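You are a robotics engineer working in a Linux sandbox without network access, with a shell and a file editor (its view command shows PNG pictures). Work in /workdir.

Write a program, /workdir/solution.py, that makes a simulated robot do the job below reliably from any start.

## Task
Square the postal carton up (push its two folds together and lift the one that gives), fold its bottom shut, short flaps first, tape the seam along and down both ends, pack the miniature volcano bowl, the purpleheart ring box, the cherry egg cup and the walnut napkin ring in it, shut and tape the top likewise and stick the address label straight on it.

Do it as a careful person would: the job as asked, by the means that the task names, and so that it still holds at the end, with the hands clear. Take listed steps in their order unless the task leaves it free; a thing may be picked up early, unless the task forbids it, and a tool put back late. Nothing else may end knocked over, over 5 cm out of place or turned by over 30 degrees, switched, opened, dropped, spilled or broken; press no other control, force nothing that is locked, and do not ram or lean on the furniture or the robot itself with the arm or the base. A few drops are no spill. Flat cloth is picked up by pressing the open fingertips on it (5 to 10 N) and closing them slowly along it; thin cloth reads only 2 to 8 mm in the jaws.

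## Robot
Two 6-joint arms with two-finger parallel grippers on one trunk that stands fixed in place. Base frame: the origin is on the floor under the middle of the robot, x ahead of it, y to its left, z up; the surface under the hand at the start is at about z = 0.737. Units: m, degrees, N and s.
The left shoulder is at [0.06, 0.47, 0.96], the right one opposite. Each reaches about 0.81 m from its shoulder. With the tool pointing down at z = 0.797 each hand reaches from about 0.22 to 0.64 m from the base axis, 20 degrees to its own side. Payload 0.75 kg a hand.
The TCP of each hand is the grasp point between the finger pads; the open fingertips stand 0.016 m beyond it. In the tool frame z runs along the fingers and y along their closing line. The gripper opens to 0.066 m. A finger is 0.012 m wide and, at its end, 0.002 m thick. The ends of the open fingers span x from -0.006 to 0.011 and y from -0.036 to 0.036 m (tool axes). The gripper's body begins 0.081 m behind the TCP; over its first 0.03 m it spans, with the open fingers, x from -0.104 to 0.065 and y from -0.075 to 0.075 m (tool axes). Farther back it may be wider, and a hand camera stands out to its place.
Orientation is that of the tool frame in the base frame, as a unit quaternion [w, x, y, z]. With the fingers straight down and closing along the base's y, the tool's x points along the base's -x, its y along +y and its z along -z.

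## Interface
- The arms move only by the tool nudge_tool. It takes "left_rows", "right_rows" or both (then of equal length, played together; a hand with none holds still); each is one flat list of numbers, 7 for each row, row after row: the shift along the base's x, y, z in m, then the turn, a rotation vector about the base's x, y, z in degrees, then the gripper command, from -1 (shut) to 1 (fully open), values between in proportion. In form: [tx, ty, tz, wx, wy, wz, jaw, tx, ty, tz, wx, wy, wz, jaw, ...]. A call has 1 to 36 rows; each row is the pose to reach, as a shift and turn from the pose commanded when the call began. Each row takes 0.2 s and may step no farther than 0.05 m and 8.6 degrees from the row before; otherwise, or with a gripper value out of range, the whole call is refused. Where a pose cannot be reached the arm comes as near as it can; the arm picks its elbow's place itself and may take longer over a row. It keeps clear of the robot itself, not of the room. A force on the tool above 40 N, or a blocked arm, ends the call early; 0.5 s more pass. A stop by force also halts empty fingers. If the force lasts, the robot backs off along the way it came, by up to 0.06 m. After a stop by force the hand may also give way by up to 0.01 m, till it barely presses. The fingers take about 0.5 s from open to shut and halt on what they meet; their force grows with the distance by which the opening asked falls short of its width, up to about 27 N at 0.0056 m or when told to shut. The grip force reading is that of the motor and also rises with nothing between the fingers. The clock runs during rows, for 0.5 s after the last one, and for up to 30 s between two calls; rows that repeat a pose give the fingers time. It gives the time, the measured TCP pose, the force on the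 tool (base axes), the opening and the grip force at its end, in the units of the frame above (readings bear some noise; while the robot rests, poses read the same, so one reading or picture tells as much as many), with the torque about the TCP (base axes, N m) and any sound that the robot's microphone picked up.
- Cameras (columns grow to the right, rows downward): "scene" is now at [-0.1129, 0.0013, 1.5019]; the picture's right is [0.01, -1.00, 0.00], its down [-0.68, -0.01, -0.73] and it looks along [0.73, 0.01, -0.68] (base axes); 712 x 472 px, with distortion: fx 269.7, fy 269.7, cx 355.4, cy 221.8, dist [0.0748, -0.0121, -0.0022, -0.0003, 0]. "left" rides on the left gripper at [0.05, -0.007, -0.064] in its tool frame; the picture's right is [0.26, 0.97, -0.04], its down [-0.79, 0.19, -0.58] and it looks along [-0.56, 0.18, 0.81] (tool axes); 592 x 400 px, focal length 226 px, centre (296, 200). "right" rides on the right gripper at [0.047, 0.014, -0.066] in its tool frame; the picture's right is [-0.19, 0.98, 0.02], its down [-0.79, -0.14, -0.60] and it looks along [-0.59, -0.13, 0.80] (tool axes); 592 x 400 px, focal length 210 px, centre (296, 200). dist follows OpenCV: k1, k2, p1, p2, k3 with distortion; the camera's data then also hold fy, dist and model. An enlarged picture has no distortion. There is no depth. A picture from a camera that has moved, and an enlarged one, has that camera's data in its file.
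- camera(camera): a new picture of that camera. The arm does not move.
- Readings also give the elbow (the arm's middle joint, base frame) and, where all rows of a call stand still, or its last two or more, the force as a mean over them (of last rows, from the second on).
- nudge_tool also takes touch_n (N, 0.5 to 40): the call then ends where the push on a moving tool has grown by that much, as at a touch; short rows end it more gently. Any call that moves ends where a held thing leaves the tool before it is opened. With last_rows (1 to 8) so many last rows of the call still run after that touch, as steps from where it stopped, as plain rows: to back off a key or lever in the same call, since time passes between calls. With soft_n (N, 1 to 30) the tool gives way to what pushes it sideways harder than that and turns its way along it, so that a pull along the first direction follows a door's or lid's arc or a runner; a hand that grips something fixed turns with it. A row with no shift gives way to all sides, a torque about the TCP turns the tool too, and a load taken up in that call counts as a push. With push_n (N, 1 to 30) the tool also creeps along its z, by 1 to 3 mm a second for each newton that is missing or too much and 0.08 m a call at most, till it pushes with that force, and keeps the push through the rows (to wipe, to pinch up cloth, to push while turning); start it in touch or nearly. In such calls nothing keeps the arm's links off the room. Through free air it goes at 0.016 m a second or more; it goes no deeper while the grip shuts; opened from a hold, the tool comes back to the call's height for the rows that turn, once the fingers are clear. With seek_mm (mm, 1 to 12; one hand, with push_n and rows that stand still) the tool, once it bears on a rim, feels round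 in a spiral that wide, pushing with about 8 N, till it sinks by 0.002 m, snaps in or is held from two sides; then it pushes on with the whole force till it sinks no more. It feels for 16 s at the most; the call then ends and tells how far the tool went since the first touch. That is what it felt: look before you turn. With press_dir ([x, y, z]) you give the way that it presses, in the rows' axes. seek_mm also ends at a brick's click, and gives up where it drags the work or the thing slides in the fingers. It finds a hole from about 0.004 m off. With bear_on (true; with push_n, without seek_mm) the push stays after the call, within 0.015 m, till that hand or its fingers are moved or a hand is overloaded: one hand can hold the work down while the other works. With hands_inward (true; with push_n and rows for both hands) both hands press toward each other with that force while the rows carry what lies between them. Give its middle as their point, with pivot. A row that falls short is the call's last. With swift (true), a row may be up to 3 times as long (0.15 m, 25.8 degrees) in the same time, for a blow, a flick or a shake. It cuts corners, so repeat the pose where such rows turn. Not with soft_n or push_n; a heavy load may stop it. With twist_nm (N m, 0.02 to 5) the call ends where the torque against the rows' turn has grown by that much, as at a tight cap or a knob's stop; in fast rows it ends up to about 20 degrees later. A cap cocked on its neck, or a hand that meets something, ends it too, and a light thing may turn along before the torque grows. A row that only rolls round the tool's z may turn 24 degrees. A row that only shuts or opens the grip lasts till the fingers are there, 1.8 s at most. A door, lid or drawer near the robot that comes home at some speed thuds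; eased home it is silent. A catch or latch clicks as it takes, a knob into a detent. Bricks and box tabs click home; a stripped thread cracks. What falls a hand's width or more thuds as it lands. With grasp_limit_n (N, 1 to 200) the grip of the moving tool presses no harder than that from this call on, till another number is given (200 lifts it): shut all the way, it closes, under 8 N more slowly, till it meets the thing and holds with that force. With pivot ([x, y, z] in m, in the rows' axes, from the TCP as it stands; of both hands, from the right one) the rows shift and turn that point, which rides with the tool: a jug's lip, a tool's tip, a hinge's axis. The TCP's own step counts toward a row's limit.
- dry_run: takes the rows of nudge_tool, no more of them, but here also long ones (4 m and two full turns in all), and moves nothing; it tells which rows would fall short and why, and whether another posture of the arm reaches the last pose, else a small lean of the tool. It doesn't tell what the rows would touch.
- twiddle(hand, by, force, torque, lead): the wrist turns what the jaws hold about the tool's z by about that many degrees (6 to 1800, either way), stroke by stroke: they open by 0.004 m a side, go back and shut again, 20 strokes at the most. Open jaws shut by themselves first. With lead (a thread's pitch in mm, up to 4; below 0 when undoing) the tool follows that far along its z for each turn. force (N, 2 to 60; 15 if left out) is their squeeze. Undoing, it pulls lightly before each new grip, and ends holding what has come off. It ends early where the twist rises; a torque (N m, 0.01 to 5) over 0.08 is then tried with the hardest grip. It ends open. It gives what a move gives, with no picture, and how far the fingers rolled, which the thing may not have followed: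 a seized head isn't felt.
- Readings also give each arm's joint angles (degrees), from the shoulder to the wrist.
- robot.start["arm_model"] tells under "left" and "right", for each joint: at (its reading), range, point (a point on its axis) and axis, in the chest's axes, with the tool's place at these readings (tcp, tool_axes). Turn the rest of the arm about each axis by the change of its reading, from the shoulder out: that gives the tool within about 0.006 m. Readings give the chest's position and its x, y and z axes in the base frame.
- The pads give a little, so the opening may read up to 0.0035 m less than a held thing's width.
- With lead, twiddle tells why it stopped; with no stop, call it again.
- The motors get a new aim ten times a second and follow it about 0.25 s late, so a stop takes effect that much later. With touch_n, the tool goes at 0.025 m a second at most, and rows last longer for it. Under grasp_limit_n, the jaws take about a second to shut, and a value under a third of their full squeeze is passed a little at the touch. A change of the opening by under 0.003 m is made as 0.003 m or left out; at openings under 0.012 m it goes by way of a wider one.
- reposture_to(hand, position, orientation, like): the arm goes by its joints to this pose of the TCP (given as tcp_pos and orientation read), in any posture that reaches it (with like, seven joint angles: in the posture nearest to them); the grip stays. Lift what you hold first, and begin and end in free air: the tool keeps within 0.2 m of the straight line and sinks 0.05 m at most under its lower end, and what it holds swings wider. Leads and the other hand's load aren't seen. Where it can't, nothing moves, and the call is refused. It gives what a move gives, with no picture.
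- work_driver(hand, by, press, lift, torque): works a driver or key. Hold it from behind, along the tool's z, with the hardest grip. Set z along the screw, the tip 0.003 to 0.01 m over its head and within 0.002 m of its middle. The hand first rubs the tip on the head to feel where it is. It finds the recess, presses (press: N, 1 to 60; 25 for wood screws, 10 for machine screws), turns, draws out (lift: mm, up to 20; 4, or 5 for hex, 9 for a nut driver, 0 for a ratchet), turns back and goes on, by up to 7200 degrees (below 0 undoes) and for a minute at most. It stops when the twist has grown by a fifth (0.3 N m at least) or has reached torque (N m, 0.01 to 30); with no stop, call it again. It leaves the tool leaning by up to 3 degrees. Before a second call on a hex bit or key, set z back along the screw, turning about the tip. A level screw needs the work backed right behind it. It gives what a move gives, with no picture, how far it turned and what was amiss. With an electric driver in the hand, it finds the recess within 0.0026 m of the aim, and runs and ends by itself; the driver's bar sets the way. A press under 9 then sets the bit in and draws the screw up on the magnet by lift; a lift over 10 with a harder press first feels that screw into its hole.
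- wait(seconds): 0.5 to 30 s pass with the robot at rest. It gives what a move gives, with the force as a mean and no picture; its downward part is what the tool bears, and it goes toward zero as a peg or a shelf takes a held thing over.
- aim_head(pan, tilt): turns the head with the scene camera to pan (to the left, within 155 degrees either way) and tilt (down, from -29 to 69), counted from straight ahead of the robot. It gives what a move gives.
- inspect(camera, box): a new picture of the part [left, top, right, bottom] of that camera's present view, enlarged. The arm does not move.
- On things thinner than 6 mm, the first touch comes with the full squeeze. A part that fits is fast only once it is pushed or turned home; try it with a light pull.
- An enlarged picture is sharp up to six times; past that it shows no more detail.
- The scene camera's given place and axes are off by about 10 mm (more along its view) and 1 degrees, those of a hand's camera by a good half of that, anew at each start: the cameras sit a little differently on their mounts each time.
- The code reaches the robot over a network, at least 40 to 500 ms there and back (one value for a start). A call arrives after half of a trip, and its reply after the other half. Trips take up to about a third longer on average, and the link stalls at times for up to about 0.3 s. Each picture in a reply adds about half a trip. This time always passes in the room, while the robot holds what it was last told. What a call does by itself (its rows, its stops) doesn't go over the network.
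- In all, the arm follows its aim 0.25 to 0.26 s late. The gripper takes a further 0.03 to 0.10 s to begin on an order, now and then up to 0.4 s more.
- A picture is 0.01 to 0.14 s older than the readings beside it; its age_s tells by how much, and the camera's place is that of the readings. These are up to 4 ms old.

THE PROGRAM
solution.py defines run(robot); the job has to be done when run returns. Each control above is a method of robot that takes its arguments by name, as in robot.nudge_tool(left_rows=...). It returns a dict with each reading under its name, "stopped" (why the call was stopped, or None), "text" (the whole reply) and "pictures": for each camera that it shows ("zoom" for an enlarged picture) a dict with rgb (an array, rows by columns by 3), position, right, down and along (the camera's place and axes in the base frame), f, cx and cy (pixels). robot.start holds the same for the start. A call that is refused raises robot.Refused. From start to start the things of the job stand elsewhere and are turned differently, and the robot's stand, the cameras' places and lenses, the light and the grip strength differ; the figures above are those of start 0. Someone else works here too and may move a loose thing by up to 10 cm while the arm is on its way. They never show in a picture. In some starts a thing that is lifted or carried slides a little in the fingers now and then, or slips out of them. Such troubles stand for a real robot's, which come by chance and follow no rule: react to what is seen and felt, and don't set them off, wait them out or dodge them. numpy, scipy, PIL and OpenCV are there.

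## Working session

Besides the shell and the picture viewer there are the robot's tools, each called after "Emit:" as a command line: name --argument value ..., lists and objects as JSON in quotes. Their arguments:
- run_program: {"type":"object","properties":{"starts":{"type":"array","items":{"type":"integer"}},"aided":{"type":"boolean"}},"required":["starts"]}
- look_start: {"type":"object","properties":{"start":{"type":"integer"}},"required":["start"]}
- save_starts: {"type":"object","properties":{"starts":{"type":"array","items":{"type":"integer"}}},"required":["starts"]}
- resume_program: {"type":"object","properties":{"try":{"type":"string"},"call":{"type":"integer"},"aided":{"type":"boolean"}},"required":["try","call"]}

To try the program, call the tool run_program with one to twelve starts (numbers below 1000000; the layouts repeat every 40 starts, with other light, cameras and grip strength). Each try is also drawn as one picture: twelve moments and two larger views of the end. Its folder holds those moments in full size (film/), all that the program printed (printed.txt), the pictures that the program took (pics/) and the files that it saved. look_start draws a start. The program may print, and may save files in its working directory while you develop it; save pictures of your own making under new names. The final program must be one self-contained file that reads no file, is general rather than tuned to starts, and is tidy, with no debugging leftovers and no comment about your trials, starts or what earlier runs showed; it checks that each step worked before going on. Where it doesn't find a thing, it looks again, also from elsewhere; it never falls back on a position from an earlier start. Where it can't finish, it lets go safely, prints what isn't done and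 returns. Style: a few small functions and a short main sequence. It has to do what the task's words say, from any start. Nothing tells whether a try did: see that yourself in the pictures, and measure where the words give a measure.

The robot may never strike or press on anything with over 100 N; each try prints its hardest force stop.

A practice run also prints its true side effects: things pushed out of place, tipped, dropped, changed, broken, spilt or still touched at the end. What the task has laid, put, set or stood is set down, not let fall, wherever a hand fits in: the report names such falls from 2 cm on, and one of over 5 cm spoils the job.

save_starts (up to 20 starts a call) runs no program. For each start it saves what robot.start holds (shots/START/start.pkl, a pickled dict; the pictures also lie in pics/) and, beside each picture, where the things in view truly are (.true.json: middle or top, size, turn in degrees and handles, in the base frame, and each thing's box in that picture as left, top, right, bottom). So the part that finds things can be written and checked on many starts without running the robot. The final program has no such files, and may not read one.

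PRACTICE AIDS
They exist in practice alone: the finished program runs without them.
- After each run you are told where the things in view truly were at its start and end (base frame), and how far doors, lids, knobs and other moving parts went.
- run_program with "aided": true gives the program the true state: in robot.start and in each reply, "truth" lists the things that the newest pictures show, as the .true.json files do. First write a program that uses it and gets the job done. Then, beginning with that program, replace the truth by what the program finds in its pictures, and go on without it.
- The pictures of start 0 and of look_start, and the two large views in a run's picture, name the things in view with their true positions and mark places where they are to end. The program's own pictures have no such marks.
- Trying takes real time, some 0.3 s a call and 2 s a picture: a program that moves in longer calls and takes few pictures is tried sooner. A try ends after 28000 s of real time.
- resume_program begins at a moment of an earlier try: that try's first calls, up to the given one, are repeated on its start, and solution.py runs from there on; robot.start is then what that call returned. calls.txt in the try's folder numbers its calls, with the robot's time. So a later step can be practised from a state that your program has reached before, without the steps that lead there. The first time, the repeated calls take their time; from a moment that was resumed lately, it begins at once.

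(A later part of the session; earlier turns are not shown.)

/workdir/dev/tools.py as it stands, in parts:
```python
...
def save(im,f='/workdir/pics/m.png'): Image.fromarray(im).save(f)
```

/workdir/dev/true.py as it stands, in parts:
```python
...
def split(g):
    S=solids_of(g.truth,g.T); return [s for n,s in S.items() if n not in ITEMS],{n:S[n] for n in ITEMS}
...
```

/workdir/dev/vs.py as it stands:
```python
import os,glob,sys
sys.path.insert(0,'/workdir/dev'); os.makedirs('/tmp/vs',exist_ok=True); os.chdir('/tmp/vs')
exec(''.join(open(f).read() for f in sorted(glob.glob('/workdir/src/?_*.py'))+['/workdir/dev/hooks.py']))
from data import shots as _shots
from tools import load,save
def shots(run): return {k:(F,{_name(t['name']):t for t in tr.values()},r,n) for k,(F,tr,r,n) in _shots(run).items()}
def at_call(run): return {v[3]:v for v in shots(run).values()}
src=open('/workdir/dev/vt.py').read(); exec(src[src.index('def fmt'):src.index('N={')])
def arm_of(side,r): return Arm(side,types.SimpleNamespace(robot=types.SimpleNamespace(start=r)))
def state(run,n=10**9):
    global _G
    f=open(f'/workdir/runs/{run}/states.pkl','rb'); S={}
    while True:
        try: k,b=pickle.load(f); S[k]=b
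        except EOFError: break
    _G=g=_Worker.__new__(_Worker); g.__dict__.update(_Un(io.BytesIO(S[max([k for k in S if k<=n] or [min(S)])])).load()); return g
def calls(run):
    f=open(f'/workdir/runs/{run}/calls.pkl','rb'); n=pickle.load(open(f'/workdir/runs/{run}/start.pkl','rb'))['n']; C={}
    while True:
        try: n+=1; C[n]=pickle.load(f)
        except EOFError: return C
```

Emit:
run_program --starts '[30,31,32,33,34,35,36,37,38,39]'

```text
start 30: the program ran to its end; ended at 1694 s after 787 calls; force stops 0; side effects: none; picture: runs/103_start30/film.png
truly, at the start (base frame, m): postal carton middle [0.46, -0.128, 0.747], turned -71.0 degrees; miniature volcano bowl middle [0.33, 0.091, 0.756], turned -70.0 degrees; postal carton inside top [0.418, -0.143, 0.824], turned -71.0 degrees; purpleheart ring box middle [0.308, -0.025, 0.766], turned -57.0 degrees; cherry egg cup middle [0.401, 0.138, 0.767], turned 81.0 degrees; walnut napkin ring middle [0.465, 0.08, 0.762], turned 94.0 degrees; address label middle [0.606, 0.092, 0.821], turned -58.0 degrees; postal carton front bottom flap middle [0.376, -0.157, 0.747], turned to 0.0 degrees (shut 90.0, open 0.0); postal carton left bottom flap middle [0.37, -0.127, 0.754], turned to 0.0 degrees (shut 90.0, open 0.0); postal carton back bottom flap middle [0.424, -0.299, 0.756], turned to 0.0 degrees (shut 90.0, open 0.0); postal carton left wall middle [0.45, -0.1, 0.754], turned to 2.0 degrees (shut 90.0, open 0.0); postal carton back wall middle [0.508, -0.27, 0.756], turned to 178.0 degrees (shut 90.0, open 0.0); jaw screw middle [0.352, 0.271, 0.779], turned -173.0 degrees; jaw screw middle [0.398, 0.276, 0.779], turned -173.0 degrees; postal carton left top flap middle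 [0.531, -0.073, 0.754], turned to 0.0 degrees (shut 90.0, open 0.0); postal carton front top flap middle [0.544, -0.1, 0.747], turned to 0.0 degrees (shut 90.0, open 0.0)
truly, at the end (base frame, m): postal carton middle [0.434, -0.011, 0.798], turned -16.0 degrees; miniature volcano bowl middle [0.375, -0.042, 0.763], turned -78.0 degrees; postal carton inside top [0.412, -0.085, 0.753], turned -16.0 degrees; purpleheart ring box middle [0.438, -0.054, 0.772], turned -96.0 degrees; cherry egg cup middle [0.393, -0.11, 0.772], turned -139.0 degrees; walnut napkin ring middle [0.454, -0.138, 0.77], turned -54.0 degrees; address label middle [0.441, -0.062, 0.85], turned -108.0 degrees; dovetail jaw middle [0.358, 0.448, 0.759], turned 45.0 degrees; jaw screw middle [0.352, 0.271, 0.779], turned -173.0 degrees; dovetail jaw middle [0.343, 0.605, 0.759], turned 86.0 degrees; jaw screw middle [0.398, 0.276, 0.779], turned -173.0 degrees; dovetail jaw middle [0.443, 0.561, 0.759], turned 68.0 degrees; jaw screw middle [0.443, 0.282, 0.779], turned -173.0 degrees; red hex key middle [0.543, 0.293, 0.802], turned -83.0 degrees; screw rack middle [0.443, 0.282, 0.764], turned -83.0 degrees; jaw screw middle [0.489, 0.287, 0.779], turned -173.0 degrees
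truly, parts that move: postal carton front bottom flap turns from 90 (shut) to 0 (open) degrees: 0 at the start, -1.2 to 90.5 on the way, 90 at the end; postal carton left bottom flap turns from 90 (shut) to 0 (open) degrees: 0 at the start, 0 to 156.9 on the way, 89.7 at the end; postal carton back bottom flap turns from 90 (shut) to 0 (open) degrees: 0 at the start, -9.3 to 90.5 on the way, 90 at the end; postal carton left wall turns from 90 (shut) to 0 (open) degrees: 2 at the start, 2 to 135 on the way, 88.9 at the end; postal carton back wall turns from 90 (shut) to 0 (open) degrees: 178 at the start, 45 to 178 on the way, 91.1 at the end; postal carton left top flap turns from 90 (shut) to 0 (open) degrees: 0 at the start, 0 to 153.3 on the way, 90.3 at the end; postal carton front top flap turns from 90 (shut) to 0 (open) degrees: 0 at the start, -37.6 to 90.3 on the way, 90.3 at the end; postal carton back top flap turns from 90 (shut) to 0 (open) degrees: 0 at the start, -46.2 to 90.3 on the way, 90.1 at the end
The carton is packed, taped and labelled.

start 31: the program ran to its end; ended at 656 s after 358 calls; force stops 3, the hardest at 51 N; side effects: none; picture: runs/103_start31/film.png
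truly, at the start (base frame, m): postal carton middle [0.377, -0.206, 0.735], turned -94.0 degrees; miniature volcano bowl middle [0.301, 0.038, 0.744], turned -71.0 degrees; postal carton inside top [0.332, -0.203, 0.811], turned -94.0 degrees; purpleheart ring box middle [0.28, -0.045, 0.753], turned -91.0 degrees; cherry egg cup middle [0.411, 0.037, 0.752], turned -131.0 degrees; walnut napkin ring middle [0.345, -0.028, 0.748], turned -82.0 degrees; address label middle [0.512, -0.016, 0.808], turned -94.0 degrees; postal carton back top flap middle [0.454, -0.362, 0.744], turned to 0.0 degrees (shut 90.0, open 0.0); postal carton back wall middle [0.366, -0.356, 0.744], turned to 178.0 degrees (shut 90.0, open 0.0); jaw screw middle [0.37, 0.13, 0.767], turned -170.0 degrees; jaw screw middle [0.416, 0.138, 0.767], turned -170.0 degrees; postal carton back bottom flap middle [0.277, -0.349, 0.744], turned to 0.0 degrees (shut 90.0, open 0.0); jaw screw middle [0.461, 0.146, 0.767], turned -170.0 degrees; postal carton front top flap middle [0.466, -0.213, 0.735], turned to 0.0 degrees (shut 90.0, open 0.0); label feeder middle [0.538, -0.018, 0.77], turned -94.0 degrees; red tape gun middle [0.376, -0.565, 0.762], turned 20.0 degrees
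truly, at the end (base frame, m): postal carton middle [0.487, -0.267, 0.735], turned 136.0 degrees; miniature volcano bowl middle [0.28, 0.097, 0.744], turned -115.0 degrees; postal carton inside top [0.519, -0.234, 0.811], turned 136.0 degrees; purpleheart ring box middle [0.333, 0.019, 0.753], turned -97.0 degrees; cherry egg cup middle [0.411, 0.037, 0.752], turned -131.0 degrees; walnut napkin ring middle [0.498, 0.084, 0.748], turned 178.0 degrees; address label middle [0.512, -0.016, 0.808], turned -94.0 degrees; dovetail jaw middle [0.323, 0.475, 0.746], turned 87.0 degrees; dovetail jaw middle [0.367, 0.42, 0.746], turned -13.0 degrees; dovetail jaw middle [0.454, 0.52, 0.746], turned 110.0 degrees; postal carton back top flap middle [0.345, -0.252, 0.839], turned to -0.8 degrees (shut 90.0, open 0.0); postal carton left top flap middle [0.464, -0.361, 0.786], turned to 3.5 degrees (shut 90.0, open 0.0); red tape gun middle [0.376, -0.565, 0.762], turned 20.0 degrees; postal carton back wall middle [0.407, -0.188, 0.837], turned to 138.9 degrees (shut 90.0, open 0.0); dovetail jaw middle [0.556, 0.459, 0.746], turned 57.0 degrees; postal carton left wall middle [0.524, -0.301, 0.788], turned to 41.1 degrees (shut 90.0, open 0.0)
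truly, parts that move: postal carton back top flap turns from 90 (shut) to 0 (open) degrees: 0 at the start, -13.2 to 0 on the way, -0.8 at the end; postal carton back wall turns from 90 (shut) to 0 (open) degrees: 178 at the start, 45 to 178 on the way, 138.9 at the end; postal carton back bottom flap turns from 90 (shut) to 0 (open) degrees: 0 at the start, -56.5 to 0 on the way, -17.6 at the end; postal carton front top flap turns from 90 (shut) to 0 (open) degrees: 0 at the start, -2.3 to 0.5 on the way, -0.9 at the end; postal carton left top flap turns from 90 (shut) to 0 (open) degrees: 0 at the start, 0 to 19.6 on the way, 3.5 at the end; postal carton left wall turns from 90 (shut) to 0 (open) degrees: 2 at the start, 2 to 135 on the way, 41.1 at the end; postal carton left bottom flap turns from 90 (shut) to 0 (open) degrees: 0 at the start, -1.6 to 2.1 on the way, -1 at the end; postal carton front bottom flap turns from 90 (shut) to 0 (open) degrees: 0 at the start, 0 to 3.5 on the way, 1.1 at the end
Stopped, as the flap is not in the hand. Not done: standing it on end; folding the short bottom flaps; folding the long bottom flaps; taping the bottom; turning it over; spreading the top flaps; packing thing 1; packing thing 2; packing thing 3; packing thing 4; folding the short top flaps; folding the long top flaps; taping the top; laying the label on; pressing it on straight; putting the tape gun back

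start 32: the program ran to its end; ended at 1367 s after 725 calls; force stops 0; side effects: none; picture: runs/103_start32/film.png
truly, at the start (base frame, m): miniature volcano bowl middle [0.354, 0.169, 0.744], turned 24.0 degrees; postal carton inside top [0.343, -0.124, 0.813], turned -85.0 degrees; purpleheart ring box middle [0.426, 0.078, 0.755], turned -48.0 degrees; cherry egg cup middle [0.573, -0.07, 0.753], turned 69.0 degrees; walnut napkin ring middle [0.308, 0.082, 0.751], turned -1.0 degrees; address label middle [0.549, 0.115, 0.809], turned -99.0 degrees; postal carton back wall middle [0.401, -0.269, 0.745], turned to 178.0 degrees (shut 90.0, open 0.0); postal carton back top flap middle [0.489, -0.261, 0.745], turned to 0.0 degrees (shut 90.0, open 0.0); postal carton back bottom flap middle [0.312, -0.277, 0.745], turned to 0.0 degrees (shut 90.0, open 0.0); postal carton front top flap middle [0.476, -0.112, 0.736], turned to 0.0 degrees (shut 90.0, open 0.0); postal carton left wall middle [0.385, -0.09, 0.743], turned to 2.0 degrees (shut 90.0, open 0.0); postal carton left top flap middle [0.469, -0.083, 0.743], turned to 0.0 degrees (shut 90.0, open 0.0); red tape gun middle [0.452, -0.437, 0.763], turned -30.0 degrees; postal carton front bottom flap middle [0.299, -0.128, 0.736], turned to 0.0 degrees (shut 90.0, open 0.0); postal carton left bottom flap middle [0.3, -0.098, 0.743], turned to 0.0 degrees (shut 90.0, open 0.0); carton leaflet middle [0.795, -0.29, 0.867], turned -76.0 degrees
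truly, at the end (base frame, m): postal carton middle [0.428, -0.047, 0.787], turned -19.0 degrees; miniature volcano bowl middle [0.372, -0.077, 0.752], turned 109.0 degrees; postal carton inside top [0.403, -0.12, 0.742], turned -19.0 degrees; purpleheart ring box middle [0.43, -0.091, 0.761], turned -69.0 degrees; walnut napkin ring middle [0.451, -0.178, 0.758], turned 169.0 degrees; address label middle [0.415, -0.09, 0.839], turned -109.0 degrees; dovetail jaw middle [0.28, 0.531, 0.748], turned 25.0 degrees; dovetail jaw middle [0.404, 0.546, 0.748], turned 51.0 degrees; dovetail jaw middle [0.308, 0.607, 0.748], turned 47.0 degrees; red hex key middle [0.534, 0.281, 0.791], turned -87.0 degrees; screw rack middle [0.435, 0.276, 0.753], turned -87.0 degrees; red tape gun middle [0.443, -0.438, 0.763], turned -34.0 degrees; dovetail jaw middle [0.491, 0.631, 0.748], turned 90.0 degrees; postal carton back top flap middle [0.393, -0.158, 0.837], turned to 90.2 degrees (shut 90.0, open 0.0); postal carton back wall middle [0.381, -0.194, 0.787], turned to 91.2 degrees (shut 90.0, open 0.0); postal carton right top flap middle [0.469, -0.144, 0.833], turned to 90.0 degrees (shut 90.0, open 0.0)
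truly, parts that move: postal carton back wall turns from 90 (shut) to 0 (open) degrees: 178 at the start, 45 to 178 on the way, 91.2 at the end; postal carton back top flap turns from 90 (shut) to 0 (open) degrees: 0 at the start, -44.3 to 90.3 on the way, 90.2 at the end; postal carton back bottom flap turns from 90 (shut) to 0 (open) degrees: 0 at the start, -11 to 90.3 on the way, 90 at the end; postal carton front top flap turns from 90 (shut) to 0 (open) degrees: 0 at the start, -42.6 to 90.3 on the way, 90.3 at the end; postal carton left wall turns from 90 (shut) to 0 (open) degrees: 2 at the start, 2 to 135 on the way, 88.8 at the end; postal carton left top flap turns from 90 (shut) to 0 (open) degrees: 0 at the start, 0 to 149 on the way, 90 at the end; postal carton front bottom flap turns from 90 (shut) to 0 (open) degrees: 0 at the start, -1.4 to 90.4 on the way, 90 at the end; postal carton left bottom flap turns from 90 (shut) to 0 (open) degrees: 0 at the start, 0 to 153.8 on the way, 89.7 at the end
The carton is packed, taped and labelled.

start 33: the program ran to its end; ended at 1179 s after 641 calls; force stops 0; side effects: none; picture: runs/103_start33/film.png
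truly, at the start (base frame, m): postal carton middle [0.393, -0.131, 0.75], turned -91.0 degrees; miniature volcano bowl middle [0.33, 0.233, 0.759], turned 82.0 degrees; postal carton inside top [0.348, -0.13, 0.827], turned -91.0 degrees; purpleheart ring box middle [0.464, 0.083, 0.768], turned -94.0 degrees; cherry egg cup middle [0.438, 0.19, 0.768], turned -106.0 degrees; walnut napkin ring middle [0.401, 0.093, 0.764], turned -101.0 degrees; address label middle [0.634, 0.105, 0.823], turned -111.0 degrees; postal carton left bottom flap middle [0.308, -0.098, 0.756], turned to 0.0 degrees (shut 90.0, open 0.0); postal carton left wall middle [0.393, -0.101, 0.756], turned to 2.0 degrees (shut 90.0, open 0.0); postal carton front bottom flap middle [0.304, -0.128, 0.75], turned to 0.0 degrees (shut 90.0, open 0.0); postal carton left top flap middle [0.478, -0.103, 0.756], turned to 0.0 degrees (shut 90.0, open 0.0); postal carton front top flap middle [0.481, -0.133, 0.75], turned to 0.0 degrees (shut 90.0, open 0.0); postal carton back bottom flap middle [0.3, -0.278, 0.759], turned to 0.0 degrees (shut 90.0, open 0.0); postal carton back wall middle [0.389, -0.28, 0.759], turned to 178.0 degrees (shut 90.0, open 0.0); postal carton back top flap middle [0.478, -0.283, 0.759], turned to 0.0 degrees (shut 90.0, open 0.0); screw rack middle [0.507, 0.288, 0.767], turned -92.0 degrees
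truly, at the end (base frame, m): postal carton middle [0.43, -0.027, 0.8], turned -18.0 degrees; miniature volcano bowl middle [0.372, -0.055, 0.766], turned 110.0 degrees; postal carton inside top [0.407, -0.1, 0.756], turned -18.0 degrees; purpleheart ring box middle [0.434, -0.069, 0.774], turned -114.0 degrees; cherry egg cup middle [0.388, -0.121, 0.772], turned 42.0 degrees; walnut napkin ring middle [0.444, -0.15, 0.771], turned 143.0 degrees; address label middle [0.421, -0.069, 0.853], turned -107.0 degrees; dovetail jaw middle [0.437, 0.485, 0.762], turned -47.0 degrees; dovetail jaw middle [0.454, 0.575, 0.762], turned 28.0 degrees; screw rack middle [0.507, 0.288, 0.767], turned -92.0 degrees; red tape gun middle [0.543, -0.447, 0.777], turned 18.0 degrees; red hex key middle [0.607, 0.285, 0.805], turned -92.0 degrees; dovetail jaw middle [0.53, 0.637, 0.762], turned 77.0 degrees; postal carton back top flap middle [0.398, -0.138, 0.851], turned to 90.2 degrees (shut 90.0, open 0.0); postal carton back wall middle [0.386, -0.174, 0.801], turned to 91.1 degrees (shut 90.0, open 0.0); postal carton right top flap middle [0.473, -0.122, 0.847], turned to 90.0 degrees (shut 90.0, open 0.0)
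truly, parts that move: postal carton left bottom flap turns from 90 (shut) to 0 (open) degrees: 0 at the start, 0 to 152.4 on the way, 89.7 at the end; postal carton left wall turns from 90 (shut) to 0 (open) degrees: 2 at the start, 2 to 135 on the way, 88.9 at the end; postal carton front bottom flap turns from 90 (shut) to 0 (open) degrees: 0 at the start, -1.4 to 90.5 on the way, 90 at the end; postal carton left top flap turns from 90 (shut) to 0 (open) degrees: 0 at the start, 0 to 151.8 on the way, 90 at the end; postal carton front top flap turns from 90 (shut) to 0 (open) degrees: 0 at the start, -37.2 to 90.3 on the way, 90.3 at the end; postal carton back bottom flap turns from 90 (shut) to 0 (open) degrees: 0 at the start, -5.8 to 90.5 on the way, 90 at the end; postal carton back wall turns from 90 (shut) to 0 (open) degrees: 178 at the start, 45 to 178 on the way, 91.1 at the end; postal carton back top flap turns from 90 (shut) to 0 (open) degrees: 0 at the start, -45 to 90.3 on the way, 90.2 at the end
The carton is packed, taped and labelled.

start 34: the program ran to its end; ended at 1450 s after 735 calls; force stops 0; side effects: none; picture: runs/103_start34/film.png
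truly, at the start (base frame, m): postal carton middle [0.466, -0.022, 0.733], turned -86.0 degrees; miniature volcano bowl middle [0.312, 0.231, 0.741], turned -6.0 degrees; postal carton inside top [0.422, -0.025, 0.809], turned -86.0 degrees; purpleheart ring box middle [0.437, 0.229, 0.752], turned -38.0 degrees; cherry egg cup middle [0.321, 0.1, 0.75], turned 165.0 degrees; walnut napkin ring middle [0.469, 0.133, 0.747], turned 71.0 degrees; address label middle [0.574, 0.185, 0.806], turned -86.0 degrees; jaw screw middle [0.416, 0.317, 0.765], turned -161.0 degrees; jaw screw middle [0.46, 0.331, 0.765], turned -161.0 degrees; jaw screw middle [0.503, 0.346, 0.765], turned -161.0 degrees; screw rack middle [0.503, 0.346, 0.749], turned -71.0 degrees; red hex key middle [0.598, 0.378, 0.788], turned -71.0 degrees; postal carton front bottom flap middle [0.378, -0.028, 0.733], turned to 0.0 degrees (shut 90.0, open 0.0); postal carton left bottom flap middle [0.38, 0.003, 0.739], turned to 0.0 degrees (shut 90.0, open 0.0); postal carton back bottom flap middle [0.387, -0.177, 0.742], turned to 0.0 degrees (shut 90.0, open 0.0); label feeder middle [0.6, 0.187, 0.768], turned -86.0 degrees
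truly, at the end (base frame, m): postal carton middle [0.42, -0.045, 0.783], turned -18.0 degrees; miniature volcano bowl middle [0.359, -0.076, 0.748], turned 110.0 degrees; purpleheart ring box middle [0.422, -0.094, 0.758], turned -77.0 degrees; cherry egg cup middle [0.379, -0.14, 0.756], turned -79.0 degrees; walnut napkin ring middle [0.433, -0.168, 0.754], turned -120.0 degrees; address label middle [0.41, -0.088, 0.836], turned -108.0 degrees; dovetail jaw middle [0.381, 0.524, 0.744], turned 11.0 degrees; jaw screw middle [0.416, 0.317, 0.765], turned -161.0 degrees; jaw screw middle [0.46, 0.331, 0.765], turned -161.0 degrees; jaw screw middle [0.503, 0.346, 0.765], turned -161.0 degrees; screw rack middle [0.503, 0.346, 0.749], turned -71.0 degrees; red hex key middle [0.598, 0.378, 0.788], turned -71.0 degrees; dovetail jaw middle [0.328, 0.69, 0.744], turned 71.0 degrees; red tape gun middle [0.494, -0.369, 0.76], turned 42.0 degrees; postal carton back top flap middle [0.388, -0.156, 0.834], turned to 90.2 degrees (shut 90.0, open 0.0); dovetail jaw middle [0.434, 0.714, 0.744], turned 143.0 degrees
truly, parts that move: postal carton front bottom flap turns from 90 (shut) to 0 (open) degrees: 0 at the start, -1.4 to 90.4 on the way, 90 at the end; postal carton left bottom flap turns from 90 (shut) to 0 (open) degrees: 0 at the start, 0 to 154.4 on the way, 89.7 at the end; postal carton back bottom flap turns from 90 (shut) to 0 (open) degrees: 0 at the start, -11.1 to 90.4 on the way, 90 at the end; postal carton left wall turns from 90 (shut) to 0 (open) degrees: 2 at the start, 2 to 135 on the way, 88.7 at the end; postal carton left top flap turns from 90 (shut) to 0 (open) degrees: 0 at the start, -0.2 to 151.7 on the way, 90 at the end; postal carton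 back wall turns from 90 (shut) to 0 (open) degrees: 178 at the start, 45 to 178 on the way, 91.3 at the end; postal carton front top flap turns from 90 (shut) to 0 (open) degrees: 0 at the start, -34.1 to 90.3 on the way, 90.3 at the end; postal carton back top flap turns from 90 (shut) to 0 (open) degrees: 0 at the start, -43.6 to 90.3 on the way, 90.2 at the end
The carton is packed, taped and labelled.

start 35: the program ran to its end; ended at 1275 s after 690 calls; force stops 0; side effects: none; picture: runs/103_start35/film.png
truly, at the start (base frame, m): postal carton middle [0.379, -0.138, 0.737], turned -82.0 degrees; miniature volcano bowl middle [0.486, 0.12, 0.746], turned 51.0 degrees; postal carton inside top [0.334, -0.144, 0.813], turned -82.0 degrees; purpleheart ring box middle [0.399, 0.055, 0.754], turned 91.0 degrees; cherry egg cup middle [0.318, 0.171, 0.755], turned 85.0 degrees; walnut napkin ring middle [0.47, 0.049, 0.751], turned -162.0 degrees; address label middle [0.62, 0.034, 0.81], turned -68.0 degrees; postal carton back wall middle [0.399, -0.287, 0.746], turned to 178.0 degrees (shut 90.0, open 0.0); postal carton back bottom flap middle [0.311, -0.298, 0.746], turned to 0.0 degrees (shut 90.0, open 0.0); postal carton front bottom flap middle [0.291, -0.15, 0.737], turned to 0.0 degrees (shut 90.0, open 0.0); postal carton left wall middle [0.375, -0.108, 0.743], turned to 2.0 degrees (shut 90.0, open 0.0); postal carton left bottom flap middle [0.29, -0.12, 0.743], turned to 0.0 degrees (shut 90.0, open 0.0); postal carton back top flap middle [0.487, -0.275, 0.746], turned to 0.0 degrees (shut 90.0, open 0.0); postal carton front top flap middle [0.467, -0.126, 0.737], turned to 0.0 degrees (shut 90.0, open 0.0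); postal carton left top flap middle [0.459, -0.097, 0.743], turned to 0.0 degrees (shut 90.0, open 0.0); jaw screw middle [0.471, 0.3, 0.769], turned 148.0 degrees
truly, at the end (base frame, m): postal carton middle [0.433, -0.041, 0.787], turned -15.0 degrees; miniature volcano bowl middle [0.377, -0.071, 0.753], turned 110.0 degrees; postal carton inside top [0.414, -0.115, 0.743], turned -15.0 degrees; purpleheart ring box middle [0.441, -0.08, 0.76], turned 79.0 degrees; cherry egg cup middle [0.394, -0.137, 0.76], turned -118.0 degrees; walnut napkin ring middle [0.455, -0.165, 0.758], turned 57.0 degrees; address label middle [0.44, -0.079, 0.84], turned -108.0 degrees; dovetail jaw middle [0.448, 0.439, 0.748], turned 9.0 degrees; jaw screw middle [0.471, 0.3, 0.769], turned 148.0 degrees; dovetail jaw middle [0.403, 0.61, 0.748], turned 114.0 degrees; red tape gun middle [0.42, -0.466, 0.764], turned 18.0 degrees; dovetail jaw middle [0.528, 0.554, 0.748], turned 65.0 degrees; screw rack middle [0.51, 0.276, 0.753], turned -122.0 degrees; postal carton back top flap middle [0.407, -0.153, 0.838], turned to 90.2 degrees (shut 90.0, open 0.0); postal carton back wall middle [0.397, -0.19, 0.787], turned to 91.0 degrees (shut 90.0, open 0.0); red hex key middle [0.595, 0.223, 0.792], turned -122.0 degrees
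truly, parts that move: postal carton back wall turns from 90 (shut) to 0 (open) degrees: 178 at the start, 45 to 178 on the way, 91 at the end; postal carton back bottom flap turns from 90 (shut) to 0 (open) degrees: 0 at the start, -11.4 to 90.4 on the way, 90 at the end; postal carton front bottom flap turns from 90 (shut) to 0 (open) degrees: 0 at the start, -1.4 to 90.4 on the way, 90 at the end; postal carton left wall turns from 90 (shut) to 0 (open) degrees: 2 at the start, 2 to 135 on the way, 89 at the end; postal carton left bottom flap turns from 90 (shut) to 0 (open) degrees: 0 at the start, 0 to 152 on the way, 89.7 at the end; postal carton back top flap turns from 90 (shut) to 0 (open) degrees: 0 at the start, -44.7 to 90.3 on the way, 90.2 at the end; postal carton front top flap turns from 90 (shut) to 0 (open) degrees: 0 at the start, -36.4 to 90.3 on the way, 90.3 at the end; postal carton left top flap turns from 90 (shut) to 0 (open) degrees: 0 at the start, 0 to 152.4 on the way, 90.1 at the end
The carton is packed, taped and labelled.

start 36: the program ran to its end; ended at 1281 s after 676 calls; force stops 0; side effects: none; picture: runs/103_start36/film.png
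truly, at the start (base frame, m): postal carton middle [0.348, -0.141, 0.74], turned -85.0 degrees; miniature volcano bowl middle [0.459, 0.031, 0.75], turned 154.0 degrees; postal carton inside top [0.304, -0.145, 0.817], turned -85.0 degrees; purpleheart ring box middle [0.366, 0.168, 0.759], turned 149.0 degrees; cherry egg cup middle [0.366, 0.07, 0.758], turned 24.0 degrees; walnut napkin ring middle [0.442, 0.109, 0.754], turned -91.0 degrees; address label middle [0.595, 0.055, 0.814], turned -104.0 degrees; jaw screw middle [0.404, 0.243, 0.772], turned -180.0 degrees; jaw screw middle [0.45, 0.244, 0.772], turned -180.0 degrees; postal carton back wall middle [0.362, -0.29, 0.749], turned to 178.0 degrees (shut 90.0, open 0.0); postal carton back bottom flap middle [0.273, -0.298, 0.749], turned to 0.0 degrees (shut 90.0, open 0.0); postal carton back top flap middle [0.45, -0.282, 0.749], turned to 0.0 degrees (shut 90.0, open 0.0); postal carton left wall middle [0.345, -0.111, 0.747], turned to 2.0 degrees (shut 90.0, open 0.0); screw rack middle [0.496, 0.244, 0.757], turned -90.0 degrees; postal carton front bottom flap middle [0.26, -0.149, 0.74], turned to 0.0 degrees (shut 90.0, open 0.0); postal carton front top flap middle [0.437, -0.133, 0.74], turned to 0.0 degrees (shut 90.0, open 0.0)
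truly, at the end (base frame, m): postal carton middle [0.432, -0.034, 0.791], turned -18.0 degrees; miniature volcano bowl middle [0.376, -0.068, 0.757], turned 108.0 degrees; postal carton inside top [0.408, -0.107, 0.746], turned -18.0 degrees; purpleheart ring box middle [0.434, -0.081, 0.764], turned 106.0 degrees; cherry egg cup middle [0.391, -0.131, 0.761], turned 163.0 degrees; walnut napkin ring middle [0.449, -0.156, 0.761], turned 163.0 degrees; address label middle [0.417, -0.08, 0.843], turned -108.0 degrees; dovetail jaw middle [0.346, 0.52, 0.752], turned -29.0 degrees; dovetail jaw middle [0.461, 0.515, 0.752], turned 64.0 degrees; jaw screw middle [0.404, 0.243, 0.772], turned -180.0 degrees; dovetail jaw middle [0.39, 0.633, 0.752], turned 29.0 degrees; red tape gun middle [0.428, -0.495, 0.767], turned 46.0 degrees; jaw screw middle [0.45, 0.244, 0.772], turned -180.0 degrees; screw rack middle [0.496, 0.244, 0.757], turned -90.0 degrees; dovetail jaw middle [0.556, 0.583, 0.752], turned 93.0 degrees; postal carton back top flap middle [0.4, -0.145, 0.841], turned to 90.2 degrees (shut 90.0, open 0.0)
truly, parts that move: postal carton back wall turns from 90 (shut) to 0 (open) degrees: 178 at the start, 45 to 178 on the way, 91.7 at the end; postal carton back bottom flap turns from 90 (shut) to 0 (open) degrees: 0 at the start, -10.5 to 90.4 on the way, 90 at the end; postal carton back top flap turns from 90 (shut) to 0 (open) degrees: 0 at the start, -45.3 to 90.3 on the way, 90.2 at the end; postal carton left wall turns from 90 (shut) to 0 (open) degrees: 2 at the start, 2 to 135 on the way, 88.3 at the end; postal carton front bottom flap turns from 90 (shut) to 0 (open) degrees: 0 at the start, -1.2 to 90.4 on the way, 90 at the end; postal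 carton front top flap turns from 90 (shut) to 0 (open) degrees: 0 at the start, -35.8 to 90.3 on the way, 90.3 at the end; postal carton left bottom flap turns from 90 (shut) to 0 (open) degrees: 0 at the start, 0 to 156.9 on the way, 89.7 at the end; postal carton left top flap turns from 90 (shut) to 0 (open) degrees: 0 at the start, 0 to 149.6 on the way, 90 at the end
The carton is packed, taped and labelled.

start 37: the program ran to its end; ended at 2038 s after 1032 calls; force stops 2, the hardest at 48 N; side effects: none; picture: runs/103_start37/film.png
truly, at the start (base frame, m): postal carton middle [0.436, -0.135, 0.736], turned -83.0 degrees; miniature volcano bowl middle [0.504, 0.003, 0.746], turned -122.0 degrees; postal carton inside top [0.392, -0.14, 0.813], turned -83.0 degrees; purpleheart ring box middle [0.324, 0.14, 0.756], turned 10.0 degrees; cherry egg cup middle [0.514, 0.127, 0.756], turned 144.0 degrees; walnut napkin ring middle [0.384, 0.031, 0.751], turned -77.0 degrees; address label middle [0.606, 0.073, 0.81], turned -84.0 degrees; jaw screw middle [0.446, 0.222, 0.768], turned 178.0 degrees; jaw screw middle [0.492, 0.221, 0.768], turned 178.0 degrees; jaw screw middle [0.538, 0.219, 0.768], turned 178.0 degrees; screw rack middle [0.538, 0.219, 0.753], turned -92.0 degrees; jaw screw middle [0.584, 0.218, 0.768], turned 178.0 degrees; red hex key middle [0.638, 0.216, 0.791], turned -92.0 degrees; postal carton left bottom flap middle [0.349, -0.115, 0.743], turned to 0.0 degrees (shut 90.0, open 0.0); postal carton front bottom flap middle [0.348, -0.146, 0.736], turned to 0.0 degrees (shut 90.0, open 0.0); label feeder middle [0.632, 0.076, 0.772], turned -84.0 degrees
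truly, at the end (base frame, m): postal carton middle [0.437, -0.021, 0.787], turned -19.0 degrees; miniature volcano bowl middle [0.369, -0.051, 0.753], turned -60.0 degrees; postal carton inside top [0.412, -0.093, 0.742], turned -19.0 degrees; purpleheart ring box middle [0.437, -0.067, 0.762], turned 9.0 degrees; cherry egg cup middle [0.387, -0.121, 0.761], turned -72.0 degrees; walnut napkin ring middle [0.444, -0.148, 0.758], turned 92.0 degrees; address label middle [0.425, -0.063, 0.839], turned -107.0 degrees; dovetail jaw middle [0.377, 0.424, 0.748], turned 7.0 degrees; dovetail jaw middle [0.443, 0.542, 0.748], turned 24.0 degrees; red tape gun middle [0.459, -0.453, 0.763], turned -17.0 degrees; dovetail jaw middle [0.53, 0.49, 0.748], turned 96.0 degrees; jaw screw middle [0.446, 0.222, 0.768], turned 178.0 degrees; jaw screw middle [0.492, 0.221, 0.768], turned 178.0 degrees; jaw screw middle [0.538, 0.219, 0.768], turned 178.0 degrees; dovetail jaw middle [0.578, 0.572, 0.748], turned 104.0 degrees; postal carton back top flap middle [0.401, -0.13, 0.837], turned to 90.1 degrees (shut 90.0, open 0.0)
truly, parts that move: postal carton left bottom flap turns from 90 (shut) to 0 (open) degrees: 0 at the start, 0 to 154.7 on the way, 89.7 at the end; postal carton front bottom flap turns from 90 (shut) to 0 (open) degrees: 0 at the start, -1 to 90.4 on the way, 90 at the end; postal carton back bottom flap turns from 90 (shut) to 0 (open) degrees: 0 at the start, -8 to 90.4 on the way, 90 at the end; postal carton back wall turns from 90 (shut) to 0 (open) degrees: 178 at the start, 45 to 178 on the way, 90.9 at the end; postal carton left wall turns from 90 (shut) to 0 (open) degrees: 2 at the start, 2 to 135 on the way, 89.1 at the end; postal carton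 left top flap turns from 90 (shut) to 0 (open) degrees: 0 at the start, 0 to 150.9 on the way, 90 at the end; postal carton front top flap turns from 90 (shut) to 0 (open) degrees: 0 at the start, -39.2 to 90.3 on the way, 90.3 at the end; postal carton back top flap turns from 90 (shut) to 0 (open) degrees: 0 at the start, -55.3 to 90.3 on the way, 90.1 at the end
The carton is packed, taped and labelled.

start 38: the program ran to its end; ended at 1634 s after 705 calls; force stops 0; side effects: none; picture: runs/103_start38/film.png
truly, at the start (base frame, m): postal carton middle [0.45, -0.13, 0.739], turned -67.0 degrees; miniature volcano bowl middle [0.315, 0.2, 0.749], turned 156.0 degrees; postal carton inside top [0.409, -0.147, 0.816], turned -67.0 degrees; purpleheart ring box middle [0.496, 0.18, 0.76], turned 62.0 degrees; cherry egg cup middle [0.384, 0.042, 0.757], turned 163.0 degrees; walnut napkin ring middle [0.419, 0.105, 0.753], turned 177.0 degrees; address label middle [0.625, 0.103, 0.813], turned -121.0 degrees; postal carton left bottom flap middle [0.36, -0.135, 0.746], turned to 0.0 degrees (shut 90.0, open 0.0); postal carton front bottom flap middle [0.368, -0.164, 0.739], turned to 0.0 degrees (shut 90.0, open 0.0); red hex key middle [0.561, 0.307, 0.795], turned -107.0 degrees; postal carton back bottom flap middle [0.427, -0.302, 0.748], turned to 0.0 degrees (shut 90.0, open 0.0); postal carton left wall middle [0.439, -0.102, 0.746], turned to 2.0 degrees (shut 90.0, open 0.0); jaw screw middle [0.466, 0.335, 0.772], turned 163.0 degrees; jaw screw middle [0.421, 0.348, 0.772], turned 163.0 degrees; jaw screw middle [0.377, 0.361, 0.772], turned 163.0 degrees; postal carton back wall middle [0.508, -0.268, 0.748],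 turned to 178.0 degrees (shut 90.0, open 0.0)
truly, at the end (base frame, m): postal carton middle [0.419, -0.031, 0.79], turned -16.0 degrees; miniature volcano bowl middle [0.364, -0.062, 0.756], turned 111.0 degrees; postal carton inside top [0.398, -0.105, 0.745], turned -16.0 degrees; purpleheart ring box middle [0.423, -0.075, 0.765], turned 33.0 degrees; cherry egg cup middle [0.384, -0.123, 0.761], turned -47.0 degrees; walnut napkin ring middle [0.44, -0.152, 0.76], turned 42.0 degrees; address label middle [0.41, -0.075, 0.843], turned -105.0 degrees; jaw screw middle [0.377, 0.361, 0.772], turned 163.0 degrees; jaw screw middle [0.421, 0.348, 0.772], turned 163.0 degrees; dovetail jaw middle [0.407, 0.466, 0.751], turned -39.0 degrees; jaw screw middle [0.466, 0.335, 0.772], turned 163.0 degrees; screw rack middle [0.466, 0.335, 0.756], turned -107.0 degrees; dovetail jaw middle [0.336, 0.648, 0.751], turned 95.0 degrees; red hex key middle [0.561, 0.307, 0.795], turned -107.0 degrees; red tape gun middle [0.562, -0.416, 0.767], turned 7.0 degrees; dovetail jaw middle [0.502, 0.659, 0.751], turned 133.0 degrees
truly, parts that move: postal carton left bottom flap turns from 90 (shut) to 0 (open) degrees: 0 at the start, 0 to 153.5 on the way, 89.7 at the end; postal carton front bottom flap turns from 90 (shut) to 0 (open) degrees: 0 at the start, -1.4 to 90.5 on the way, 90 at the end; postal carton back bottom flap turns from 90 (shut) to 0 (open) degrees: 0 at the start, -11.5 to 90.5 on the way, 90 at the end; postal carton left wall turns from 90 (shut) to 0 (open) degrees: 2 at the start, 2 to 135 on the way, 88 at the end; postal carton back wall turns from 90 (shut) to 0 (open) degrees: 178 at the start, 45 to 178 on the way, 92 at the end; postal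 carton left top flap turns from 90 (shut) to 0 (open) degrees: 0 at the start, 0 to 152.6 on the way, 90.1 at the end; postal carton front top flap turns from 90 (shut) to 0 (open) degrees: 0 at the start, -40.5 to 90.3 on the way, 90.3 at the end; postal carton back top flap turns from 90 (shut) to 0 (open) degrees: 0 at the start, -46.1 to 90.3 on the way, 90.1 at the end
The carton is packed, taped and labelled.

start 39: the program ran to its end; ended at 1358 s after 704 calls; force stops 0; side effects: none; picture: runs/103_start39/film.png
truly, at the start (base frame, m): postal carton middle [0.347, -0.133, 0.732], turned -59.0 degrees; miniature volcano bowl middle [0.34, 0.139, 0.741], turned -136.0 degrees; postal carton inside top [0.308, -0.156, 0.809], turned -59.0 degrees; purpleheart ring box middle [0.458, 0.109, 0.752], turned -95.0 degrees; cherry egg cup middle [0.298, 0.045, 0.749], turned -16.0 degrees; walnut napkin ring middle [0.477, 0.014, 0.747], turned -4.0 degrees; address label middle [0.57, 0.066, 0.806], turned -71.0 degrees; postal carton back wall middle [0.423, -0.262, 0.741], turned to 178.0 degrees (shut 90.0, open 0.0); red hex key middle [0.538, 0.182, 0.787], turned -133.0 degrees; postal carton back top flap middle [0.5, -0.217, 0.741], turned to 0.0 degrees (shut 90.0, open 0.0); postal carton back bottom flap middle [0.347, -0.308, 0.741], turned to 0.0 degrees (shut 90.0, open 0.0); jaw screw middle [0.431, 0.281, 0.764], turned 137.0 degrees; jaw screw middle [0.397, 0.312, 0.764], turned 137.0 degrees; screw rack middle [0.464, 0.25, 0.749], turned -133.0 degrees; red tape gun middle [0.449, -0.488, 0.759], turned -29.0 degrees; postal carton left top flap middle [0.405, -0.064, 0.739], turned to 0.0 degrees (shut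 90.0, open 0.0)
truly, at the end (base frame, m): postal carton middle [0.432, -0.061, 0.783], turned -22.0 degrees; miniature volcano bowl middle [0.373, -0.092, 0.749], turned -88.0 degrees; postal carton inside top [0.404, -0.132, 0.738], turned -22.0 degrees; purpleheart ring box middle [0.429, -0.11, 0.757], turned -118.0 degrees; cherry egg cup middle [0.382, -0.155, 0.753], turned 149.0 degrees; address label middle [0.417, -0.106, 0.835], turned -111.0 degrees; dovetail jaw middle [0.367, 0.428, 0.744], turned -56.0 degrees; jaw screw middle [0.397, 0.312, 0.764], turned 137.0 degrees; dovetail jaw middle [0.39, 0.527, 0.744], turned 54.0 degrees; jaw screw middle [0.431, 0.281, 0.764], turned 137.0 degrees; red tape gun middle [0.437, -0.489, 0.759], turned -30.0 degrees; screw rack middle [0.464, 0.25, 0.749], turned -133.0 degrees; dovetail jaw middle [0.482, 0.631, 0.744], turned 91.0 degrees; red hex key middle [0.538, 0.182, 0.787], turned -133.0 degrees; postal carton back top flap middle [0.391, -0.169, 0.833], turned to 90.2 degrees (shut 90.0, open 0.0); postal carton back wall middle [0.377, -0.205, 0.783], turned to 91.1 degrees (shut 90.0, open 0.0)
truly, parts that move: postal carton back wall turns from 90 (shut) to 0 (open) degrees: 178 at the start, 45 to 178 on the way, 91.1 at the end; postal carton back top flap turns from 90 (shut) to 0 (open) degrees: 0 at the start, -46 to 90.3 on the way, 90.2 at the end; postal carton back bottom flap turns from 90 (shut) to 0 (open) degrees: 0 at the start, -16.7 to 90.4 on the way, 90 at the end; postal carton left top flap turns from 90 (shut) to 0 (open) degrees: 0 at the start, 0 to 153.7 on the way, 90 at the end; postal carton front top flap turns from 90 (shut) to 0 (open) degrees: 0 at the start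, -36.4 to 90.3 on the way, 90.3 at the end; postal carton left wall turns from 90 (shut) to 0 (open) degrees: 2 at the start, 2 to 135 on the way, 88.9 at the end; postal carton left bottom flap turns from 90 (shut) to 0 (open) degrees: 0 at the start, 0 to 154.5 on the way, 89.7 at the end; postal carton front bottom flap turns from 90 (shut) to 0 (open) degrees: 0 at the start, -1.5 to 90.4 on the way, 90 at the end
The carton is packed, taped and labelled.
```

```bash
cd /workdir && cp solution.py dev/solution_103.py; ls runs/103_start31 runs/103_start31/film; ls runs/103_start31/pics | wc -l; ls runs/103_start30/pics | tail -5; cat dev/sh.py; cat dev/tools.py | head -40
```

```text
runs/103_start31:
calls.txt
film
film.png
pics
printed.txt
solution.py

runs/103_start31/film:
00_0s.png
01_25s.png
02_53s.png
03_91s.png
04_119s.png
05_155s.png
06_202s.png
07_257s.png
08_324s.png
09_431s.png
10_542s.png
11_656s.png
248
851_zoom.png
852_zoom.json
852_zoom.png
853_zoom.json
853_zoom.png
# sh.py RUN:CALL ... -> pics/m.png
from vs import *
A=[a.split(':') for a in sys.argv[1:]]; S={r:at_call(r) for r,_ in A}
ims=[cv2.putText(np.ascontiguousarray(cv2.resize(load(S[r][int(n)][0])['rgb'],(600,400),interpolation=cv2.INTER_AREA)),f'{r[9:]}:{n}',(2,16),0,.6,(255,255,0),2) for r,ns in A for n in ns.split(',')]
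tile(ims,2 if len(ims) in(1,2,4) else 3)
import sys, json, glob, numpy as np, cv2
sys.path.insert(0,'/workdir/dev')
from PIL import Image
X,Y,Z=np.eye(3)
def project(cam, P):
    d = np.asarray(P, float) - cam['position']
    x, y, z = d @ cam['right'], d @ cam['down'], d @ cam['along']
    x, y = x / z, y / z
    if 'dist' in cam:
        k1, k2, p1, p2, k3 = cam['dist']; r2 = x * x + y * y; s = 1 + k1 * r2 + k2 * r2 * r2 + k3 * r2 ** 3
        x, y = x * s + 2 * p1 * x * y + p2 * (r2 + 2 * x * x), y * s + p1 * (r2 + 2 * y * y) + 2 * p2 * x * y
    return np.stack([cam['cx'] + cam['f'] * x, cam['cy'] + cam.get('fy', cam['f']) * y], -1)
def load(f):
    c={k:(np.array(v) if isinstance(v,list) else v) for k,v in json.load(open(f.replace('.png','.json'))).items()}
    c['rgb']=np.array(Image.open(f).convert('RGB')); return c
def rect(cam,o,a,b,ra,rb,res,grid=0.02,gamma=0.7):
    A,B=np.meshgrid(np.arange(ra[0],ra[1],res),np.arange(rb[0],rb[1],res))
    uv=project(cam,o+A[...,None]*a+B[...,None]*b).astype(np.float32)
    im=cv2.remap(cam['rgb'],uv[...,0],uv[...,1],cv2.INTER_LINEAR)
    im=(255*(im/255.)**gamma).astype(np.uint8)
    if grid:
        ov=im.copy()
        for k in range(int(np.ceil(ra[0]/grid)),int(ra[1]/grid)+1):
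            x=int(round((k*grid-ra[0])/res)); cv2.line(ov,(x,0),(x,im.shape[0]),(0,255,255),1); cv2.putText(im,str(round(k*grid*1000)),(x+1,10),0,0.35,(255,255,0))
        for k in range(int(np.ceil(rb[0]/grid)),int(rb[1]/grid)+1):
            y=int(round((k*grid-rb[0])/res)); cv2.line(ov,(0,y),(im.shape[1],y),(0,255,255),1); cv2.putText(im,str(round(k*grid*1000)),(0,y-1),0,0.35,(255,255,0))
        im=cv2.addWeighted(im,0.75,ov,0.25,0)
    return im
def save(im,f='/workdir/pics/m.png'): Image.fromarray(im).save(f)
```

View /workdir/runs/103_start31/film.png

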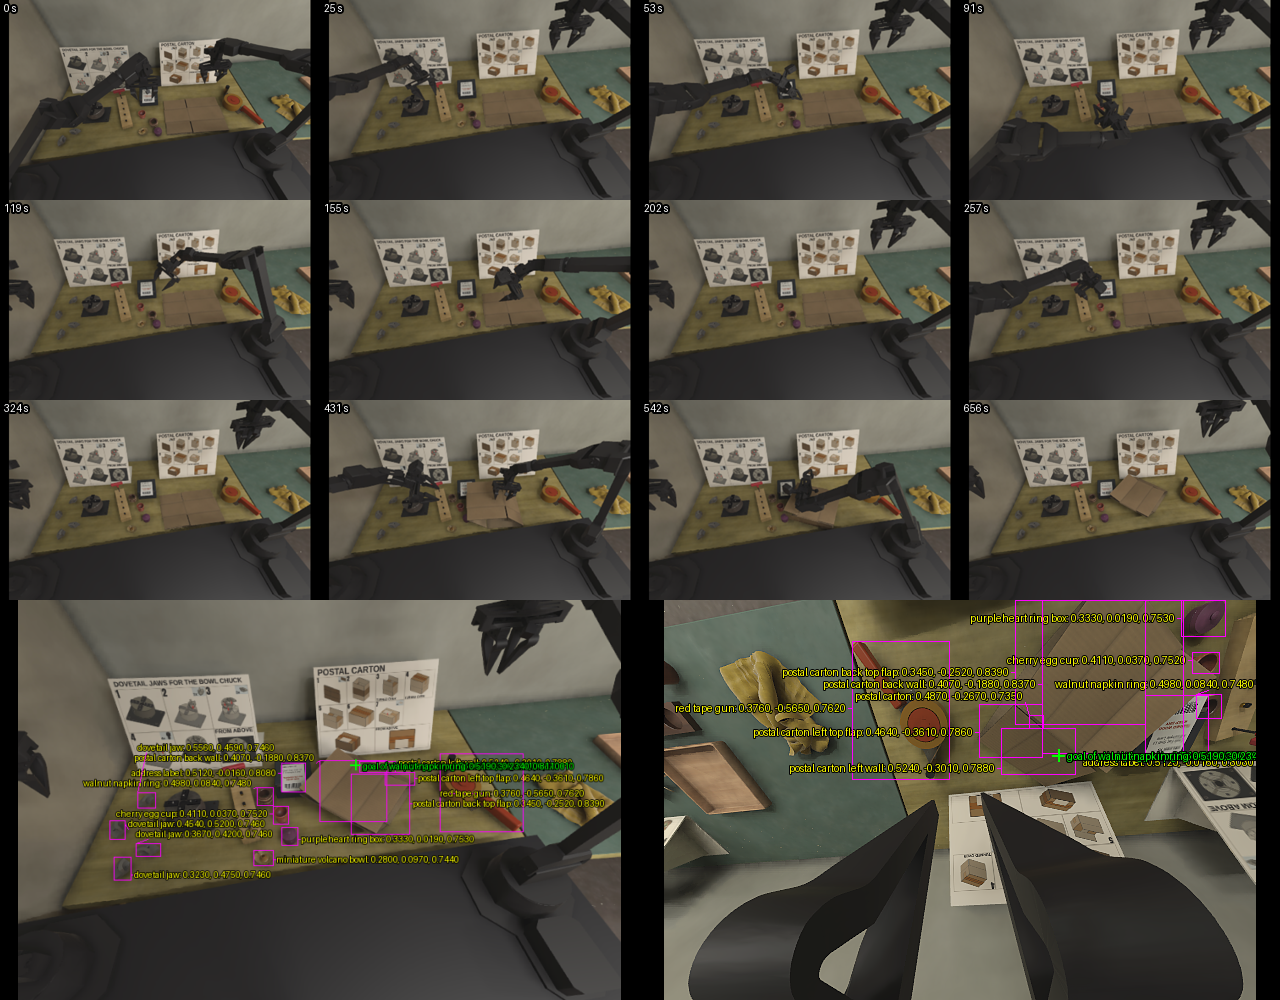

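View /workdir/runs/103_start37/film.png

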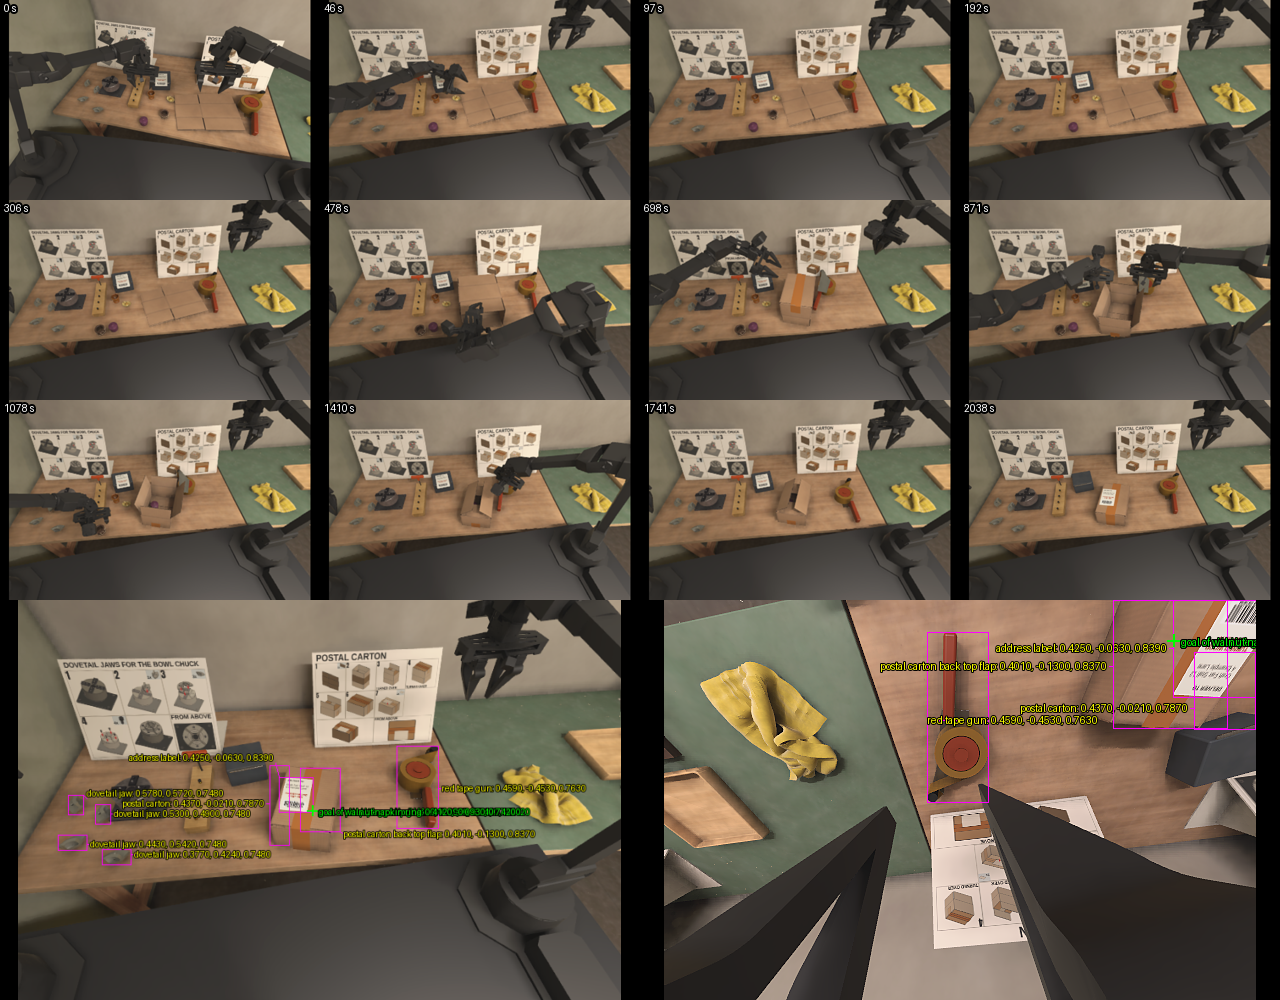

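```bash
cd /workdir/dev && cat > ev.py <<'E'
# ev.py RUNDIRS... -> pics/m.png : per run a row: bottom seam, bottom far end, top seam, top far end, label
import sys,glob,os,cv2,numpy as np
from PIL import Image
rows=[]
for run in sys.argv[1:]:
    F=sorted(glob.glob(f'/workdir/runs/{run}/pics/*.png'),key=lambda f:int(os.path.basename(f).split('_')[0]))
    R=[i for i,f in enumerate(F) if f.endswith('_right.png') and i>5]
    pick=[F[j] for i in (R[:1]+R[-1:]) for j in (i-1,i+1)]+[F[-1]]
    ims=[cv2.resize(np.array(Image.open(f).convert('RGB')),(300,210),interpolation=cv2.INTER_AREA) for f in pick]
    ims+=[0*ims[0]]*(5-len(ims))
    rows.append(cv2.putText(np.hstack(ims),f'{run} ({len(R)})',(2,16),0,.55,(255,255,0),2))
Image.fromarray(np.vstack(rows)).save('/workdir/pics/m.png')
E
python3 ev.py 103_start3{0,2,3,4,5} && cp ../pics/m.png ../pics/m2.png && python3 ev.py 103_start3{6,7,8,9}
```

```text
(no output)
```

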